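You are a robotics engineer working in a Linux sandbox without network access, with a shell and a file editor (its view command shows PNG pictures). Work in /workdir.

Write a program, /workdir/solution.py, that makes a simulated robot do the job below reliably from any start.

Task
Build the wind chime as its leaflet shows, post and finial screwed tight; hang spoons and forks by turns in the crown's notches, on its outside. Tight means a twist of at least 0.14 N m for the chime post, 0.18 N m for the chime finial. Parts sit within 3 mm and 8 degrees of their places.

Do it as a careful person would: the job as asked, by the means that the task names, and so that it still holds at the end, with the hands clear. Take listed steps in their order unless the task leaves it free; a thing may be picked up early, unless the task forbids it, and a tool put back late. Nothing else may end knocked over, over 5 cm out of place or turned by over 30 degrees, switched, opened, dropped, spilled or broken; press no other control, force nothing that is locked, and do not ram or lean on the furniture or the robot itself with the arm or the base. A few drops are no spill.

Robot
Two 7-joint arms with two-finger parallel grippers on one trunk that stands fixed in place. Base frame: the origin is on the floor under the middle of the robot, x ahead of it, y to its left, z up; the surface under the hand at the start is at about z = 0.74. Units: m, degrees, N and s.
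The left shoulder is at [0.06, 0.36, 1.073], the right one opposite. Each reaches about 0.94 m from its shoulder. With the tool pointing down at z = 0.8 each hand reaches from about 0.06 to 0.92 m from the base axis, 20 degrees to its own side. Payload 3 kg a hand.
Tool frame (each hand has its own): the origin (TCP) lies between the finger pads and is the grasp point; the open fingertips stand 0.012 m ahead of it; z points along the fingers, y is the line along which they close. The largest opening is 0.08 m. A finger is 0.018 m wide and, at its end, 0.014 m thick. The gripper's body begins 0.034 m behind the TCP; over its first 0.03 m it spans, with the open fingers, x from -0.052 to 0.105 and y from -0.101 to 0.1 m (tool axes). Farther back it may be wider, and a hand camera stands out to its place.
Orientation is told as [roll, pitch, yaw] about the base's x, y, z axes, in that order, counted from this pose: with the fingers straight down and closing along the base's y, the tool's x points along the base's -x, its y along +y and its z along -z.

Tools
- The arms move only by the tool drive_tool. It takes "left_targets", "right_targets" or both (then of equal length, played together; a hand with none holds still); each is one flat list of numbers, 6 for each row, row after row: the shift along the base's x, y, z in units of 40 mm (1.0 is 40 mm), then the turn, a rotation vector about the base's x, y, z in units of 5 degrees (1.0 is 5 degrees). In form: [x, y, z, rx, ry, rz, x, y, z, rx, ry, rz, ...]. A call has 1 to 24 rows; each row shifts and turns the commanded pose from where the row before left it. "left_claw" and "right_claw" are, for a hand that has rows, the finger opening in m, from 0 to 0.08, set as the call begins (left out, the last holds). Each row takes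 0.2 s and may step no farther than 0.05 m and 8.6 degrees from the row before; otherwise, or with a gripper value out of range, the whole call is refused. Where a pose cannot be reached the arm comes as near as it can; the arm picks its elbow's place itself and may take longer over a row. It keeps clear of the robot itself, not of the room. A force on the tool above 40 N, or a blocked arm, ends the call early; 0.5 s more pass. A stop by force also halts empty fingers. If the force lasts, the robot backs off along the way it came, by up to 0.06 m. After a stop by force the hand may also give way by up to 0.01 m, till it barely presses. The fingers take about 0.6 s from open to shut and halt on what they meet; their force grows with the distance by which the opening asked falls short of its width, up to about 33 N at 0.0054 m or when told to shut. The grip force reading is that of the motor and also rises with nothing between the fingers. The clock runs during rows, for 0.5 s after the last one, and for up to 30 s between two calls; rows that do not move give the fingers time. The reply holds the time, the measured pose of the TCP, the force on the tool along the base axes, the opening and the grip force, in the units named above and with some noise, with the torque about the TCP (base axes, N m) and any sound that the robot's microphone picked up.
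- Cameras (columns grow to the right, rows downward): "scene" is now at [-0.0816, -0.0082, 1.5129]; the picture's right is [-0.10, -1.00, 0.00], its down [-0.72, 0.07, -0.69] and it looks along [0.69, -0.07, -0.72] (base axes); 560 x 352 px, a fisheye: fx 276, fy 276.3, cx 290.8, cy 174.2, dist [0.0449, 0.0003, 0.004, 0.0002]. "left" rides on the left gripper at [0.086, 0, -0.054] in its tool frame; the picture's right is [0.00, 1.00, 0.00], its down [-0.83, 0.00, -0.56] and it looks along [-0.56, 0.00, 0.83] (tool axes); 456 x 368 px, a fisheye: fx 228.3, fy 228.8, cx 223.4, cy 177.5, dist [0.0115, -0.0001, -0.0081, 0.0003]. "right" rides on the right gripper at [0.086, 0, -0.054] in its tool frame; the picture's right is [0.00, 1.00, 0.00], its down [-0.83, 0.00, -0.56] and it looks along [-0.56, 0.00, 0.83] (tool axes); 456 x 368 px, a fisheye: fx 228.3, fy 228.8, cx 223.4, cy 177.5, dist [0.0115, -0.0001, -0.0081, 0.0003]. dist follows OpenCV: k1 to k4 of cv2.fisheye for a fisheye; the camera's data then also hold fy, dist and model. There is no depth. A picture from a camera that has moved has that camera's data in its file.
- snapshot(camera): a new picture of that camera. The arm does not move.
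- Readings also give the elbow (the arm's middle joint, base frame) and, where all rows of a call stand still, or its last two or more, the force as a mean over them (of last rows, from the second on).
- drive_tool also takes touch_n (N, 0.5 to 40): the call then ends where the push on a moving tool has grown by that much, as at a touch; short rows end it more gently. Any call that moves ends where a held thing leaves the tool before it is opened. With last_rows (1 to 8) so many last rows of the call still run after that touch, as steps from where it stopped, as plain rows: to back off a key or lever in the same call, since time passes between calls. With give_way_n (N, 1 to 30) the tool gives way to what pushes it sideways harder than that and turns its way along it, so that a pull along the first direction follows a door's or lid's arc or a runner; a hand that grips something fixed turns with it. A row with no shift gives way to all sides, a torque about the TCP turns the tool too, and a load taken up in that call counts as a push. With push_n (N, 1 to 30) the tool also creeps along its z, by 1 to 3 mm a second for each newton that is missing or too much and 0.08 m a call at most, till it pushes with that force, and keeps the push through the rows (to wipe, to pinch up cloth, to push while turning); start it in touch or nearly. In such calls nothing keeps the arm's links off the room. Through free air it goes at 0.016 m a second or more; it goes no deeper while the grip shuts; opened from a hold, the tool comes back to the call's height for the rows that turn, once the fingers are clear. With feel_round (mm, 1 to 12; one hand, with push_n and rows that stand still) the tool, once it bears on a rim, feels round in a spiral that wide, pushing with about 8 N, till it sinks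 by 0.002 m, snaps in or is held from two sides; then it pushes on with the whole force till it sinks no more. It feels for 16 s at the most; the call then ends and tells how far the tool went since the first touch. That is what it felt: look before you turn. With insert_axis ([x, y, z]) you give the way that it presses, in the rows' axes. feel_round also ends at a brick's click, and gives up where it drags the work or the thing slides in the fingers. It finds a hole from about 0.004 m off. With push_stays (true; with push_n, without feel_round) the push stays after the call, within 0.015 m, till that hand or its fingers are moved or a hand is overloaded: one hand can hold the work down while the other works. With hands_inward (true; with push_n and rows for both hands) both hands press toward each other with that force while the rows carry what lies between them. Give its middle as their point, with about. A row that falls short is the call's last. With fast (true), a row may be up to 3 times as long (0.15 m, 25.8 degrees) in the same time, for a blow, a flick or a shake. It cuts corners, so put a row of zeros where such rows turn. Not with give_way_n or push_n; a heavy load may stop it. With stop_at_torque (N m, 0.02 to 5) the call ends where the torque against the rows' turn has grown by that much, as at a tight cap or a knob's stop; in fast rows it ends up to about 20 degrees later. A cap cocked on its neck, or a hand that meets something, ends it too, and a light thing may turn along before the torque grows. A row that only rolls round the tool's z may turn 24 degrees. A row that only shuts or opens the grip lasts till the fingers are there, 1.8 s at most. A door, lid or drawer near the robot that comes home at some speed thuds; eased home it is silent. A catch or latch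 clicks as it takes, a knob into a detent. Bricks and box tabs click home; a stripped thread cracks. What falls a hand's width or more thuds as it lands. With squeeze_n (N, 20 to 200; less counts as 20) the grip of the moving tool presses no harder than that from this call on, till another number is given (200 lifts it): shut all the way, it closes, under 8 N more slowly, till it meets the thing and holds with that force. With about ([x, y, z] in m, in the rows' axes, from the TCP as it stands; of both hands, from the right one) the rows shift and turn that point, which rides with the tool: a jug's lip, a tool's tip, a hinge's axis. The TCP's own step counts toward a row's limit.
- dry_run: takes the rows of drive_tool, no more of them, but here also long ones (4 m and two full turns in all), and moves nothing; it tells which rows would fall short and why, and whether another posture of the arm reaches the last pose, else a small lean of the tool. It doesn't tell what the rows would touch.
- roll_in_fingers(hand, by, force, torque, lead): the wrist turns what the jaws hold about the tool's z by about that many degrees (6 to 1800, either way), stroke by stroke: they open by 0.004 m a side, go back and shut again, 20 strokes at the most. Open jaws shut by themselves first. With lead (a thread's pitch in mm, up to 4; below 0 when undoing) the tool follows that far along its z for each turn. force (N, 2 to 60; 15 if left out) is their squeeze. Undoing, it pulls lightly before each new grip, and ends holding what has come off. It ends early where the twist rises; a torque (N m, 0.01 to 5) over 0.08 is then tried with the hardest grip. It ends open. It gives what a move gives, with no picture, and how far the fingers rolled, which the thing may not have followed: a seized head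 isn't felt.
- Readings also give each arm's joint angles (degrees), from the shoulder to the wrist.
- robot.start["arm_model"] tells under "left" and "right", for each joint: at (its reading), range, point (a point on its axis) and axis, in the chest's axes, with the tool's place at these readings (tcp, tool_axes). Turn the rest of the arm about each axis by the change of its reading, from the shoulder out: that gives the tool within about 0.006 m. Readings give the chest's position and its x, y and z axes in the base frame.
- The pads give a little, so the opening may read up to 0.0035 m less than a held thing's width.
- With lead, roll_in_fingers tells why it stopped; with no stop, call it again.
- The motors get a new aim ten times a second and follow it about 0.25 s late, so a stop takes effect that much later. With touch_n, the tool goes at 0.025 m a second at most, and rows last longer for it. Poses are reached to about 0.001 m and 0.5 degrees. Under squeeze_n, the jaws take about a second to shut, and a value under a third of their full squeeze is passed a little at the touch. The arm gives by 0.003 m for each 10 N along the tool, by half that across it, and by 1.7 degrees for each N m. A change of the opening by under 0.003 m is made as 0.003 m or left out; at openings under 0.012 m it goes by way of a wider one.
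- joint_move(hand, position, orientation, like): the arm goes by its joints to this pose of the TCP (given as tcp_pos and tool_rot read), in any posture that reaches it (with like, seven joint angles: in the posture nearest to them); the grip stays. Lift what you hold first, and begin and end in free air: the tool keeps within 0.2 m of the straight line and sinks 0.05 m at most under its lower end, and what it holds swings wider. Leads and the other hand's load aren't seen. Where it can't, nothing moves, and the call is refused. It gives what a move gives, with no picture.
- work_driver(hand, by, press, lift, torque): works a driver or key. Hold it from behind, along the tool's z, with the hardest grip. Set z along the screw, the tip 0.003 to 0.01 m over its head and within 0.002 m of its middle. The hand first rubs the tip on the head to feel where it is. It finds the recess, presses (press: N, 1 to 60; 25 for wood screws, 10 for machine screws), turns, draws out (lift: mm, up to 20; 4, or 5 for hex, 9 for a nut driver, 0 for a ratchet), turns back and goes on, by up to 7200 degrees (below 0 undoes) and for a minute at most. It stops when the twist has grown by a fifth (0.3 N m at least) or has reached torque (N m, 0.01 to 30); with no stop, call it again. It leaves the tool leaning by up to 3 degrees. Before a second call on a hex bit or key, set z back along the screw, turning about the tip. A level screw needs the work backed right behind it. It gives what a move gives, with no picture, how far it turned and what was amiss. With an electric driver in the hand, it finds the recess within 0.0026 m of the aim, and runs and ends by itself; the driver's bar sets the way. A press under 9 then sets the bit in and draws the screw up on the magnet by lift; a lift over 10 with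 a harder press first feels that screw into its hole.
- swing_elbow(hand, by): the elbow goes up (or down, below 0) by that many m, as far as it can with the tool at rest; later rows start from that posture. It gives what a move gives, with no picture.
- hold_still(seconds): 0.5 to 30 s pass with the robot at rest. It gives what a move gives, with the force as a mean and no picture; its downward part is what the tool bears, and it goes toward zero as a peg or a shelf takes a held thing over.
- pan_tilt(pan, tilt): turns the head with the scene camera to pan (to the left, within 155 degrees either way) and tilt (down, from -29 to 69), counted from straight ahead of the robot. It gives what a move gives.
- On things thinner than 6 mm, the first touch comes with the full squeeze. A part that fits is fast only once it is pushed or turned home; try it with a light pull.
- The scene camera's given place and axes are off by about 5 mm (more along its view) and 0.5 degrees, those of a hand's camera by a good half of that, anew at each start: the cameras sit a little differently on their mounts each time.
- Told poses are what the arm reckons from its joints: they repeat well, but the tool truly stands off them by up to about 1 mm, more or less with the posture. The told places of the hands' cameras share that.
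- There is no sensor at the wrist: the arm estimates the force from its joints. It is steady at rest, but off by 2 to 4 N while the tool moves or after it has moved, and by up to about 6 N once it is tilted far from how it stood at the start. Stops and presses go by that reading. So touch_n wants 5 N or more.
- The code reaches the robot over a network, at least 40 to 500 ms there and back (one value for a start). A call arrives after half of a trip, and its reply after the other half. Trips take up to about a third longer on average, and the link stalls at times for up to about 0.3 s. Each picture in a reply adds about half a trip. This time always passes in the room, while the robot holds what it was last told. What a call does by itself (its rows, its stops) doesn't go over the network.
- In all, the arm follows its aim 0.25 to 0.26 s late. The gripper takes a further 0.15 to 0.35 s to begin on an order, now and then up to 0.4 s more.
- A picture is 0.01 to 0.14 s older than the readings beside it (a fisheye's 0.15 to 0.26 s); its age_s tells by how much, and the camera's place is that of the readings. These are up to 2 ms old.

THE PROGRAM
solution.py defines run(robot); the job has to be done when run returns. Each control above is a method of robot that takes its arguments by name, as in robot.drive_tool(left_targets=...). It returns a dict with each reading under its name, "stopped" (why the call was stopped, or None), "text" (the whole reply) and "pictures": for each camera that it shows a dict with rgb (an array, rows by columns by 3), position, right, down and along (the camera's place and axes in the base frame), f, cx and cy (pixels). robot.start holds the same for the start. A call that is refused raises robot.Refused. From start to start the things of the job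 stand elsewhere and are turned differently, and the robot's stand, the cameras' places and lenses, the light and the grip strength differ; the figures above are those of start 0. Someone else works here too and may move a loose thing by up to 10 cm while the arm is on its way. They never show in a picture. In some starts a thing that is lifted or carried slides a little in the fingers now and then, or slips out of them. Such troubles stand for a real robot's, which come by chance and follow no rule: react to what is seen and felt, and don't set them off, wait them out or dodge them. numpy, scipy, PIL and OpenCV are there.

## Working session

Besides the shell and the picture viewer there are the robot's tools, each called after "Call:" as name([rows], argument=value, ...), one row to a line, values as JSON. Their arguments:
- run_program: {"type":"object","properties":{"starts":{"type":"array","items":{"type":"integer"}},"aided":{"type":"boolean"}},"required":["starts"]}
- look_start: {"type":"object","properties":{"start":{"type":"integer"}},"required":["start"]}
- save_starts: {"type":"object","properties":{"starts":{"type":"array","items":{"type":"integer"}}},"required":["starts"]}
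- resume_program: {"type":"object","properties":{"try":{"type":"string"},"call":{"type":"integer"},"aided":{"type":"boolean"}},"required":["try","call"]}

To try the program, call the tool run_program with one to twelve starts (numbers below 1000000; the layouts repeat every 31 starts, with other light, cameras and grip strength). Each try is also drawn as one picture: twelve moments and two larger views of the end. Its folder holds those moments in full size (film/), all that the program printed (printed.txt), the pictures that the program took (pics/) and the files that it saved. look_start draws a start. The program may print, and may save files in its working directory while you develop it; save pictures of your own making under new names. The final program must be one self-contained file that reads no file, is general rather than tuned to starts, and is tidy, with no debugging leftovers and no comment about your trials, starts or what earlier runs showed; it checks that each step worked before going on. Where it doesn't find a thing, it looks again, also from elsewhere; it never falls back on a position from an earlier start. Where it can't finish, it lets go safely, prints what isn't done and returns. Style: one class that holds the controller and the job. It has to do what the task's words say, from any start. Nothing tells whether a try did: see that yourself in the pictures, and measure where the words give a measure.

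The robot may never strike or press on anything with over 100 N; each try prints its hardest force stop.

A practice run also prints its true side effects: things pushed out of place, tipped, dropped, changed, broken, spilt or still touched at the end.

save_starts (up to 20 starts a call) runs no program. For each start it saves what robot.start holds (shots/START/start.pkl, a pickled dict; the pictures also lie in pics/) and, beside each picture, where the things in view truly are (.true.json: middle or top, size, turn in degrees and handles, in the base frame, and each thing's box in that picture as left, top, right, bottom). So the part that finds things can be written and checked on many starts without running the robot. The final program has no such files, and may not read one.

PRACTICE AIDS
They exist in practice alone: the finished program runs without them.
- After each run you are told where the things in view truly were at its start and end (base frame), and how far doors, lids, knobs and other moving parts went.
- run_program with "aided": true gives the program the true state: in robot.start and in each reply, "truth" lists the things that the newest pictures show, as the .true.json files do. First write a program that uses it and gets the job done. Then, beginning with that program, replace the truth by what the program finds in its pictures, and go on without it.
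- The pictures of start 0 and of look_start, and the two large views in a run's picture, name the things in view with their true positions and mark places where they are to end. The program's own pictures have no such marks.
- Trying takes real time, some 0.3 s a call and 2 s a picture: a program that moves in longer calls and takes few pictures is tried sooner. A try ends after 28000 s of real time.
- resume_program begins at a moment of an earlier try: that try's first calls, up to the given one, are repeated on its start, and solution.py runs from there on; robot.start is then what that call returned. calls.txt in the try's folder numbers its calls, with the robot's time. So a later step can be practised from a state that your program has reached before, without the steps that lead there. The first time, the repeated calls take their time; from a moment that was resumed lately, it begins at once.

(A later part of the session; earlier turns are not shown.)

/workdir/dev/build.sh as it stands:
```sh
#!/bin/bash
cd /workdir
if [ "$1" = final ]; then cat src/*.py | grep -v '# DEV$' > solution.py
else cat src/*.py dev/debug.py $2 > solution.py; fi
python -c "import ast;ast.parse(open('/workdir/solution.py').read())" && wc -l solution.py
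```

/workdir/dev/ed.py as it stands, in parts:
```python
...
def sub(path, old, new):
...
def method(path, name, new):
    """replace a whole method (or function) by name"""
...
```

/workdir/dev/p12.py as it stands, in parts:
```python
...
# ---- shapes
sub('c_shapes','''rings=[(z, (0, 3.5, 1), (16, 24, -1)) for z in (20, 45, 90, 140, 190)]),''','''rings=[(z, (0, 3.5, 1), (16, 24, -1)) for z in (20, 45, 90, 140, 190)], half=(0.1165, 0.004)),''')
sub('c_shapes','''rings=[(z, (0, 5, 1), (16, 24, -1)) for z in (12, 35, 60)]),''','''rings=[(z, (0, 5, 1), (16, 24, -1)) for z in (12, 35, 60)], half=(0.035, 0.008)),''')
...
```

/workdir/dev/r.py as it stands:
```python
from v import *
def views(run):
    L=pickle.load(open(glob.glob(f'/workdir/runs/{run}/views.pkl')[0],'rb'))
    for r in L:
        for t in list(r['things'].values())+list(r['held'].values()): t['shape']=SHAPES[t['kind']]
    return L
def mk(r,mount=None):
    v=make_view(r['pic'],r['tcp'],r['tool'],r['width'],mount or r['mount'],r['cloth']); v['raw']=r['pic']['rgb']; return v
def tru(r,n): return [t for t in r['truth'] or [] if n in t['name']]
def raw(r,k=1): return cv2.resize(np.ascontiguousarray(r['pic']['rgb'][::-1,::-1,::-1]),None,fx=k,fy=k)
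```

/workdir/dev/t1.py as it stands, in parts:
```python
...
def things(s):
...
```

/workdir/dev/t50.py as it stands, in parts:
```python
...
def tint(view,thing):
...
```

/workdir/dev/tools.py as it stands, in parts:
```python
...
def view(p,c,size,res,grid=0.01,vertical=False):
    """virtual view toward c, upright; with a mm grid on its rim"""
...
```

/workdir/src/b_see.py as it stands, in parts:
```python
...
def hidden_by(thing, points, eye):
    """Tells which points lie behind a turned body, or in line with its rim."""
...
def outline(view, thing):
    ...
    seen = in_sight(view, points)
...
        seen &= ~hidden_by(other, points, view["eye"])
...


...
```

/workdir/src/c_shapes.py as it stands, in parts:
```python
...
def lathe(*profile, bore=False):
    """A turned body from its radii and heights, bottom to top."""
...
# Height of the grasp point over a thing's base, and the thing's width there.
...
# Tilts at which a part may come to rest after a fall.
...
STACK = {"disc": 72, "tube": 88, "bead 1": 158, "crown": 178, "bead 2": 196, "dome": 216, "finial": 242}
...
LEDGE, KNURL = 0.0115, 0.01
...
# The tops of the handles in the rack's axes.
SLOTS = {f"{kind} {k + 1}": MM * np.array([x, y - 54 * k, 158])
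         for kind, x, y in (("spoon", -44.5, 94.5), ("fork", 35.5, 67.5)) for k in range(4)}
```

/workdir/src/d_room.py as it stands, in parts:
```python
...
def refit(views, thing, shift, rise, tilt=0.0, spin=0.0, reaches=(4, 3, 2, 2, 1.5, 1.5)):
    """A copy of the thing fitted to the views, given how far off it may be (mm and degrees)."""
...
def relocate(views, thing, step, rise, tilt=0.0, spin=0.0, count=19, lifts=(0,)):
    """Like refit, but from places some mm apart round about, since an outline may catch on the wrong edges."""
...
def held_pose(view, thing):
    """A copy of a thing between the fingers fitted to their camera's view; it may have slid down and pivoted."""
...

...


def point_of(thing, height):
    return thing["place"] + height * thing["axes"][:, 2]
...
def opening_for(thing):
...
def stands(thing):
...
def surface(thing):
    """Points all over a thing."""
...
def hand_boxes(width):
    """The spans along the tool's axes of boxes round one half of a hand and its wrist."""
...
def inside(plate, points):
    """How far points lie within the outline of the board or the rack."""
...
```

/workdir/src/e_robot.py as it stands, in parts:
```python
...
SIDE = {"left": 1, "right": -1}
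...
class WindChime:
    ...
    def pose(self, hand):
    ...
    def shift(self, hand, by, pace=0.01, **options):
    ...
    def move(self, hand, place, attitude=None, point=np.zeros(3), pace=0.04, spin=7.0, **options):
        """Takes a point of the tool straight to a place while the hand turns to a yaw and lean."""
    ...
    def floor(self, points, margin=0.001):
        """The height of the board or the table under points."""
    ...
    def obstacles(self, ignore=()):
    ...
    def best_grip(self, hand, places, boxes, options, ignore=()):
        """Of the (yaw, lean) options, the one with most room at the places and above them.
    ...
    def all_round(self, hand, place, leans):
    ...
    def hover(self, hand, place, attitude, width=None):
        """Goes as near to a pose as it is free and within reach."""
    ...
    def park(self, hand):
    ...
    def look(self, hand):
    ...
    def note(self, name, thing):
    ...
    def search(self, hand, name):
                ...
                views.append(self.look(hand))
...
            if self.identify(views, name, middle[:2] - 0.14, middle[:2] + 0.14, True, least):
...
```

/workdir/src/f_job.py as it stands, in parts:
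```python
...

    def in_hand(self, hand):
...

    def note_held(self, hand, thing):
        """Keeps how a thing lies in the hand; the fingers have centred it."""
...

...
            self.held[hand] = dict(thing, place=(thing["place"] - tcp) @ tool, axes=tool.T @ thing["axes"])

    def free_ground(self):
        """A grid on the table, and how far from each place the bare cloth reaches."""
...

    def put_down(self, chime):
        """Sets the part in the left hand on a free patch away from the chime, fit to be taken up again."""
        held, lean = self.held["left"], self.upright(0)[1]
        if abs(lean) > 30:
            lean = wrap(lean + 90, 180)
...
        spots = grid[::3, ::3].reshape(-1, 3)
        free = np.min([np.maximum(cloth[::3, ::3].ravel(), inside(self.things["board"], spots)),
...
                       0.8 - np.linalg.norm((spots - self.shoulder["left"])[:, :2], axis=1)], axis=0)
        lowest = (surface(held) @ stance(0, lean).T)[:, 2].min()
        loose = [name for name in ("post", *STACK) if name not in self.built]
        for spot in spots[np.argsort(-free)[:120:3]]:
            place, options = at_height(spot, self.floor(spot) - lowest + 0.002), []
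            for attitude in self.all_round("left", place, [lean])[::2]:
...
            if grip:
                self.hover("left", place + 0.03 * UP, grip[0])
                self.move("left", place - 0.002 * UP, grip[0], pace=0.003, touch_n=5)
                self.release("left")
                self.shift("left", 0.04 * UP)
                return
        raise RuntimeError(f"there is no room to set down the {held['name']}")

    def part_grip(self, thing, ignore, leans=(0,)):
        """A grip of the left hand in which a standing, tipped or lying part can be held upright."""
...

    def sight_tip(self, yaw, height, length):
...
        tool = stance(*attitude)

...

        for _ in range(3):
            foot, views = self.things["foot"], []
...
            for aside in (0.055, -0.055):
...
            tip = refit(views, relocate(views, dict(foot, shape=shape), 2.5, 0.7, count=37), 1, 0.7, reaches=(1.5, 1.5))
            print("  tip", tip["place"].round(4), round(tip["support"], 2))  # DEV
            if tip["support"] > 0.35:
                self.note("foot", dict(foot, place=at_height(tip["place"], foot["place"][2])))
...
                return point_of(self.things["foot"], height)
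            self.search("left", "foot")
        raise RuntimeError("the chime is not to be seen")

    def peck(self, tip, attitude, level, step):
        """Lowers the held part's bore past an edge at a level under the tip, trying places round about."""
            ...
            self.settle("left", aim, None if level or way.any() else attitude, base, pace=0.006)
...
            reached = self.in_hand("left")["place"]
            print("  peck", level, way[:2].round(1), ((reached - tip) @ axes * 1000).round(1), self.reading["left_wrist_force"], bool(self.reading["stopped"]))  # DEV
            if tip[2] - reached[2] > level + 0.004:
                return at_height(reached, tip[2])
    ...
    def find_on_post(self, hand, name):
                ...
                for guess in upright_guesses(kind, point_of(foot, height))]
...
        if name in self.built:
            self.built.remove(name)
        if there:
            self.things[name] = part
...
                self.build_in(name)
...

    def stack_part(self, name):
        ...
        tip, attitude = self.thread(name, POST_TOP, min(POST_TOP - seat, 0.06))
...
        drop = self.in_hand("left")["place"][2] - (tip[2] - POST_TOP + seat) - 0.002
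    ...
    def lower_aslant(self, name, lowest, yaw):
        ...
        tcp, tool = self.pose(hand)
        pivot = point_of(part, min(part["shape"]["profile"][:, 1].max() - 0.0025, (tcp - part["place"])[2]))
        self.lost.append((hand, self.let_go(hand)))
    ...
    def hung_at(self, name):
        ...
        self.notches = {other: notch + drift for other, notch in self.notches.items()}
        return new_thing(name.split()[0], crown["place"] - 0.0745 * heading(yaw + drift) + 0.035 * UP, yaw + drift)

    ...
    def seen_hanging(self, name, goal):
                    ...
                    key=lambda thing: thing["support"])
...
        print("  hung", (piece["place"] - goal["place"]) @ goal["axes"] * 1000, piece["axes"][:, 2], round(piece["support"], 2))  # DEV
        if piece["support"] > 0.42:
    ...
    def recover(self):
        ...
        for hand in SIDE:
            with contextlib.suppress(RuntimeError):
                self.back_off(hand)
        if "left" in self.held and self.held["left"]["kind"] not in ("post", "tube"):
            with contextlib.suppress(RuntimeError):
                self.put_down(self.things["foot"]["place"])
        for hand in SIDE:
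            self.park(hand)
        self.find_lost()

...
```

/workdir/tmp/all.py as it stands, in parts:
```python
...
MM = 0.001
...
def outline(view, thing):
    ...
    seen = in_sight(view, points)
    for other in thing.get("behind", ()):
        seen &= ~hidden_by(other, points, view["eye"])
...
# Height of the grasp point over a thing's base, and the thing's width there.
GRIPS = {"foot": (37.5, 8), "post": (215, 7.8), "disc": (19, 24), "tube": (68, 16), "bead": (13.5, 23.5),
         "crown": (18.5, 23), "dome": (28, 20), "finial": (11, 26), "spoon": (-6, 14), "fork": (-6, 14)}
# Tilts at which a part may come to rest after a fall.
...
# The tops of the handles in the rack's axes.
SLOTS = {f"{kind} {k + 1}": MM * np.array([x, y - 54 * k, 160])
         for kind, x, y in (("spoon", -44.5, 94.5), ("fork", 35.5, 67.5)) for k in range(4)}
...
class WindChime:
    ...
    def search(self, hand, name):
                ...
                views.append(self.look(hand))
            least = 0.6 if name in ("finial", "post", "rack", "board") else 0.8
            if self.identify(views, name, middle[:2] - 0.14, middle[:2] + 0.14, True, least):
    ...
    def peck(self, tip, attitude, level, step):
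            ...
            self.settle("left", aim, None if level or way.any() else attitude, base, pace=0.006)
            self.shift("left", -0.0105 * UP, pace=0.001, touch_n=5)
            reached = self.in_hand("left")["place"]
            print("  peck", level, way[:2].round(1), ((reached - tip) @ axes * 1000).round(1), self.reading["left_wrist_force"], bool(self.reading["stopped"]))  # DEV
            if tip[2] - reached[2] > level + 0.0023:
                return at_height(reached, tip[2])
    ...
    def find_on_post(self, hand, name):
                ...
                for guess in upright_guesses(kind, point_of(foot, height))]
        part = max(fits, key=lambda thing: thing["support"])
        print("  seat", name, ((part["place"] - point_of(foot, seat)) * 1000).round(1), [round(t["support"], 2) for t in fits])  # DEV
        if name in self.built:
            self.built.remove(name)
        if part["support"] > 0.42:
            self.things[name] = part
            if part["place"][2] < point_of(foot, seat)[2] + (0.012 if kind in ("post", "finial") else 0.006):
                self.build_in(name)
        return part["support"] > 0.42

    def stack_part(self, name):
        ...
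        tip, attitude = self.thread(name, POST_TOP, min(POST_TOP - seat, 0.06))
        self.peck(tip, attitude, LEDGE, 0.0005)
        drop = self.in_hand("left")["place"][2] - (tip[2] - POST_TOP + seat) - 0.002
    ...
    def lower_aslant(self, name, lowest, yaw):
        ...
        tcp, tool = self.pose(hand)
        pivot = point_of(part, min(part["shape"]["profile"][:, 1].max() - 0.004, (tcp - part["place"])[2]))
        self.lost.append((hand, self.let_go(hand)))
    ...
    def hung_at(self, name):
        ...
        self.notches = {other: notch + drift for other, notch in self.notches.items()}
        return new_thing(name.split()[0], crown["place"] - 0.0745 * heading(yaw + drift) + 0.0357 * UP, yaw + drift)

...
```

```bash
cd /workdir/dev && python - <<'EOF'
from ed import *
sub('c_shapes','''GRIPS = {"foot": (37.5, 8), "post": (215, 7.8), "disc": (19, 24), "tube": (68, 16), "bead": (13.5, 23.5),
         "crown": (18.5, 23), "dome": (28, 20), "finial": (11, 26), "spoon": (-6, 14), "fork": (-6, 14)}''',
'''GRIPS = {"foot": (37.5, 8), "post": (214, 7.8), "disc": (20.5, 24), "tube": (68, 16), "bead": (14.5, 23.5),
         "crown": (20, 23), "dome": (29.5, 20), "finial": (11, 26), "spoon": (-4.5, 14), "fork": (-4.5, 14)}''')
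sub('c_shapes','y - 54 * k, 160]','y - 54 * k, 158]')
sub('f_job','+ 0.0357 * UP','+ 0.035 * UP')
sub('f_job','.max() - 0.004, (tcp','.max() - 0.0025, (tcp')
sub('e_robot','''least = 0.6 if name in ("finial", "post", "rack", "board") else 0.8''','''least = {"finial": 0.4, "post": 0.6, "rack": 0.6, "board": 0.6}.get(name, 0.8)''')
sub('b_see','''    for other in thing.get("behind", ()):''','''    for other in thing.get("behind", []) + view.get("behind", []):''')
sub('f_job','self.peck(tip, attitude, LEDGE, 0.0005)','self.peck(tip, attitude, LEDGE, 0.0007)')
sub('f_job','''            self.shift("left", -0.0105 * UP, pace=0.001, touch_n=5)''','''            self.shift("left", -0.011 * UP, pace=0.001, touch_n=5)''')
sub('f_job','> level + 0.0023:','> level + 0.004:')
method('f_job','check_held','''
    def check_held(self, hand, least=0.0):
        """Sees how the held thing has slid or pivoted in the fingers; a change under `least` does not count."""
        before, (tcp, tool) = self.in_hand(hand), self.pose(hand)
        thing = held_pose(self.look(hand), before)
        print("  held", ((thing["place"] - before["place"]) * 1000).round(1), rotation_vector(thing["axes"] @ before["axes"].T).round(1), round(thing["support"], 2))  # DEV
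        if thing["support"] > 0.35 and np.linalg.norm(thing["place"] - before["place"]) >= least:
            self.held[hand] = dict(thing, place=(thing["place"] - tcp) @ tool, axes=tool.T @ thing["axes"])
''')
method('f_job','sight_tip','''
    def sight_tip(self, yaw, height, length):
        """Looks at the stud or the post's tip from two sides, past the next part in the hand."""
        attitude, held = self.upright(yaw), self.held["left"]
        tool = stance(*attitude)

        def hidden(tcp):
            shaft = np.linspace(point_of(foot, height), point_of(foot, height - length / 2), 8)
            return hidden_by(carried(held, tcp, tool), shaft, tcp + tool @ self.mount["left"][0]).sum()

        for _ in range(3):
            foot, views = self.things["foot"], []
            shape = dict(profile=lathe((3.7, (height - length) / MM), (3.7, height / MM))) if length else foot["shape"]
            for aside in (0.055, -0.055):
                place = point_of(foot, height + 0.025) - tool @ held["place"] + aside * heading(yaw + 90)
                self.hover("left", min((place + way * heading(yaw) for way in (0, -0.04, 0.03)), key=hidden), attitude)
                views.append(dict(self.look("left"), behind=[self.in_hand("left")] * bool(length)))
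            tip = refit(views, relocate(views, dict(foot, shape=shape), 2.5, 0.7, count=37), 1, 0.7, reaches=(1.5, 1.5))
            print("  tip", tip["place"].round(4), round(tip["support"], 2))  # DEV
            if tip["support"] > 0.35:
                self.note("foot", dict(foot, place=at_height(tip["place"], foot["place"][2])))
                self.check_held("left", 0.0015)
                return point_of(self.things["foot"], height)
            self.search("left", "foot")
        raise RuntimeError("the chime is not to be seen")
''')
method('f_job','in_hand','''
    def in_hand(self, hand):
        return carried(self.held[hand], *self.pose(hand))
''')
sub('d_room','''def point_of(thing, height):''','''def carried(held, tcp, tool):
    """A thing that is known in the tool frame, in the base frame."""
    return dict(held, place=tcp + tool @ held["place"], axes=tool @ held["axes"])


def point_of(thing, height):''')
method('f_job','put_down','''
    def put_down(self, chime):
        """Sets the part in the left hand on a free patch away from the chime, fit to be taken up again."""
        held, lean = self.held["left"], self.upright(0)[1]
        if abs(lean) > 30:
            lean = wrap(lean + 90, 180)
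        (grid, cloth), others = self.free_ground(), spatial.cKDTree(self.obstacles(["board"])[:, :2])
        spots = grid[::3, ::3].reshape(-1, 3)
        free = np.min([np.maximum(cloth[::3, ::3].ravel(), inside(self.things["board"], spots)),
                       others.query(spots[:, :2])[0], np.linalg.norm(spots - chime, axis=1) / 2 - 0.06,
                       0.8 - np.linalg.norm((spots - self.shoulder["left"])[:, :2], axis=1)], axis=0)
        lowest = (surface(held) @ stance(0, lean).T)[:, 2].min()
        loose = [name for name in ("post", *STACK) if name not in self.built]
        for spot in spots[np.argsort(-free)[:120:3]]:
            place, options = at_height(spot, self.floor(spot) - lowest + 0.002), []
            for attitude in self.all_round("left", place, [lean])[::2]:
                laid = carried(held, place, stance(*attitude))
                if others.query(surface(laid)[:, :2])[0].min() > 0.005 and (stands(laid) or self.part_grip(laid, loose)):
                    options.append(attitude)
            grip = self.best_grip("left", [place], hand_boxes(opening_for(held)), options)
            if grip:
                self.hover("left", place + 0.03 * UP, grip[0])
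                self.move("left", place - 0.002 * UP, grip[0], pace=0.003, touch_n=5)
                self.release("left")
                self.shift("left", 0.04 * UP)
                return
        raise RuntimeError(f"there is no room to set down the {held['name']}")
''')
sub('f_job','''            self.put_down(self.things["foot"]["place"])
        for hand in SIDE:
            self.park(hand)
        self.find_lost()''','''            with contextlib.suppress(RuntimeError):
                self.put_down(self.things["foot"]["place"])
        for hand in SIDE:
            self.park(hand)
        self.find_lost()''')
sub('f_job','''        part = max(fits, key=lambda thing: thing["support"])
        print("  seat", name, ((part["place"] - point_of(foot, seat)) * 1000).round(1), [round(t["support"], 2) for t in fits])  # DEV
        if name in self.built:
            self.built.remove(name)
        if part["support"] > 0.42:
            self.things[name] = part
            if part["place"][2] < point_of(foot, seat)[2] + (0.012 if kind in ("post", "finial") else 0.006):
                self.build_in(name)
        return part["support"] > 0.42''','''        merits = [part["support"] + 0.5 * min(tint(view, part), 0.4) for part in fits]
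        part, there = fits[np.argmax(merits)], max(merits) > 0.57
        print("  seat", name, ((part["place"] - point_of(foot, seat)) * 1000).round(1), round(part["support"], 2), np.round(merits, 2)[:6])  # DEV
        if name in self.built:
            self.built.remove(name)
        if there:
            self.things[name] = part
            if part["place"][2] < point_of(foot, seat + 0.012)[2]:
                self.build_in(name)
        return there''')
sub('f_job','''        print("  hung",''','''        ray, facing = piece["place"] - view["eye"], goal["axes"][:, 0]
        piece["place"] = piece["place"] + ray * ((goal["place"] - piece["place"]) @ facing) / (ray @ facing)
        print("  hung",''')
EOF
cat t50.py | head -30; cat debug.py | head -80
```

```text
from r import *
# find_on_post evidence: true seat vs absent
import pickle
def tint(view,thing):
    P=surface(thing); P=P[~behind_lathe(thing['shape']['profile'],(P-thing['place'])@thing['axes'],(view['eye']-thing['place'])@thing['axes'])]
    axis=thing['place']+((P-thing['place'])@thing['axes'][:,2])[:,None]*thing['axes'][:,2]
    P=P-0.002*unit(P-axis)
    t,s=colour_plan([view],thing['shape']['colour'],P[None]); return t.sum()/(s.sum()+1)
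R={}
order=list(SEATS)
for run in sorted(glob.glob('/workdir/runs/03[01]_start*')+glob.glob('/workdir/runs/027_start*')):
    L=views(run.split('/')[-1])
    for r in L:
        st=r['stage']
        if 'find_on_post' not in st or 'search' in st.split('find_on_post')[1] or not r['truth']: continue
        name=' '.join(st.split('find_on_post ')[1].split()[1:]); v=mk(r); foot=relocate([v],r['things']['foot'],2,0.1,count=7); foot['place'][2]=r['things']['foot']['place'][2]
        if name not in SEATS: continue
        for nm in order[order.index(name):order.index(name)+2]:
            kind=nm.split()[0]
            for h in (SEATS[nm]*MM,POST_TOP-LEDGE,POST_TOP)[:1 if kind=='post' else 3]:
                f=max((refit([v],g,1,3,0.5*(kind=='post'),looseness(g)[1],(5,4,3,2,2)) for g in upright_guesses(kind,point_of(foot,h))),key=lambda t:t['support'])
                there=any(apart(t['centre'],foot['place'])<0.01 and abs(t['foot_top_z'][0]-(0.74+h))<0.007 for t in tru(r,kind))
                if kind=='finial' and nm==name and h<0.25: continue
                R.setdefault((kind,there),[]).append((f['support'],tint(v,f),(f['place'][2]-foot['place'][2]-h)*1000))
for k in sorted(R):
    a=np.array(R[k]); print(k,len(a),'sup',np.percentile(a[:,0],[0,10,50,90,100]).round(2),'tint',np.percentile(a[:,1],[0,10,50,90,100]).round(2),'m',np.percentile(a[:,0]+.25*a[:,1],[0,100]).round(2),'dz',np.percentile(a[:,2],[0,100]).round(1))


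# ======== development wrapper
import pickle as _pk, time as _tm, traceback as _tb
np.set_printoptions(precision=4, suppress=True, linewidth=200)
_LOG = dict(views=[], n=0, depth=0, stage='')
def _fmt(a):
    if isinstance(a, np.ndarray): return str(a.round(4).tolist())
    if isinstance(a, (tuple, list)): return '(' + ','.join(_fmt(x) for x in a[:6]) + ')'
    if isinstance(a, (float, np.floating)): return '%.4g' % a
    if callable(a) or isinstance(a, dict): return '.'
    return str(a)
class _Robot:
    def __init__(s, r): s._r = r; s.start = r.start; s.Refused = r.Refused
    def __getattr__(s, n):
        def f(**k):
            r = getattr(s._r, n)(**k); _LOG['n'] += 1
            h = k.get('hand') or ('left' if 'left_targets' in k else 'right' if 'right_targets' in k else None)
            if 'truth' in r and n == 'snapshot': _LOG['truth'] = r['truth']
            if n != 'snapshot':
                extra = [l for l in r['text'].split('\n') if not l.startswith(('t:', 'left_', 'right_', 'chest', 'head', 'left joints', 'right joints'))]
                if h: print('      .%d %s %s t%.0f' % (_LOG['n'], n[:5], h[0], r['t']), r[h + '_tcp_pos'], r[h + '_tool_rot'], 'F', r[h + '_wrist_force'], 'Tz', r[h + '_ft_torque'][2], 'w', r[h + '_width'], r[h + '_grip_force'], 'q', *[round(x) for x in r[h + '_joint angles']])
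                for l in extra: print('    >>', _LOG['n'], l[:260])
            return r
        return f
def _wrap(name):
    old = getattr(WindChime, name)
    def f(self, *a, **k):
        print(' ' * _LOG['depth'] + '#%d' % _LOG['n'], name, *[_fmt(x) for x in a if not (isinstance(x, list) and x and isinstance(x[0], dict))])
        _LOG['depth'] += 1; was = _LOG['stage']; _LOG['stage'] = was + '/' + name + ''.join(' ' + x for x in a if isinstance(x, str))
        if _LOG['depth'] == 1: _pk.dump({k: ({n: {a: b for a, b in t.items() if a != 'views'} for n, t in v.items()} if k in ('things', 'held') else v) for k, v in self.__dict__.items() if k not in ('robot', 'reading', 'views')}, open('state_%d.pkl' % _LOG['n'], 'wb'))
        try: return old(self, *a, **k)
        finally: _LOG['depth'] -= 1; _LOG['stage'] = was
    setattr(WindChime, name, f)
_QUIET = 'run guesses face_hook bends_back off_wall twist find_wall chime_in_place askew grounded aside_grip free_ground follow part_grip ceiling first_notch route pose outward attitude width drive shift move settle fingers rest reaches floor obstacles boxes room best_grip note let_go hung_at build_in spot_margins all_round travel hover look in_hand note_held holds upright identify overview attempt steps'.split()
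for _n in [n for n in vars(WindChime) if not n.startswith('_') and n not in _QUIET]: _wrap(_n)
_look = WindChime.look
def _look2(self, hand):
    v = _look(self, hand)
    strip = lambda t: {k: x for k, x in t.items() if k in ('kind', 'place', 'axes', 'name')}
    _LOG['views'].append(dict(n=_LOG['n'], stage=_LOG['stage'], hand=hand, pic=_LOG['pic'], tcp=v['tcp'], tool=v['tool'], width=v['width'], mount=list(self.mount[hand]), cloth=v['cloth'],
        things={n: strip(t) for n, t in self.things.items()}, held={h: strip(t) for h, t in self.held.items()}, truth=_LOG.pop('truth', None)))
    print('      view', len(_LOG['views']) - 1)
    return v
WindChime.look = _look2
_mv = make_view
def make_view(picture, *a):
    _LOG['pic'] = picture
    return _mv(picture, *a)
def run(robot):
    import contextlib, io
    r = _Robot(robot)
    if 'left' not in r.start.get('pictures', {}) or 'right' not in r.start['pictures'] or 'arm_model' not in r.start:
        r.start = dict(r.start, pictures={h: robot.snapshot(camera=h)['pictures'][h] for h in SIDE}, arm_model=_pk.load(open('/workdir/shots/0/start.pkl', 'rb'))['arm_model'])
    c = WindChime(r); t0 = _tm.process_time(); o = io.StringIO(); end = ''
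    with contextlib.redirect_stdout(o):
        try: _script(c)
        except Exception: end = _tb.format_exc(); print(end)
    open('log.txt', 'w').write(o.getvalue())
    print(*[l for l in o.getvalue().split('\n') if l.startswith(('Not done', 'Trouble'))], end[-160:], 'END cpu %.0f' % (_tm.process_time() - t0), sep='\n')
    _pk.dump(_LOG['views'], open('views.pkl', 'wb'))
def _restore(c, run, n):
    c.__dict__.update(_pk.load(open('/workdir/runs/%s/state_%d.pkl' % (run, n), 'rb')))
    for t in list(c.things.values()) + list(c.held.values()): t['shape'] = SHAPES[t['kind']]
    L = _pk.load(open('/workdir/runs/%s/views.pkl' % run, 'rb'))
    c.views = {h: [_mv(r['pic'], r['tcp'], r['tool'], r['width'], c.mount[h], c.cloth[h]) for r in L if r['stage'] == '/survey' and r['hand'] == h] for h in SIDE}
    c.doubtful.add('finial')
def _script(c): c.run()
```

```bash
cd /workdir && dev/build.sh dev >/dev/null; cat dev/mall.sh; timeout 500 dev/mall.sh 2>&1 | tail -12 | cut -c1-200
```

```text
#!/bin/bash
cd /workdir/dev; python mock.py -kTrouble 0 | cut -c1-400 | tee ../tmp/m0.txt | grep -q FAIL && { cat ../tmp/m0.txt; exit; }
(python mock.py -kTrouble $(seq 1 15) > ../tmp/m1.txt 2>&1 &  python mock.py -kTrouble $(seq 16 30) > ../tmp/m2.txt 2>&1; wait)
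cat ../tmp/m[012].txt | grep -v '^$' > ../tmp/m.txt; grep -c . ../tmp/m.txt; head -1 ../tmp/m.txt | cut -c1-100; grep -v '^[0-9]* t[0-9]* n[0-9]* cpu[0-9]* *$' ../tmp/m.txt | cut -c1-240 | head -8
31
0 t1270 n450 cpu4  
13 t1292 n463 cpu15 [('wrist', 'right', 135), ('wrist', 'right', 135)] 
```

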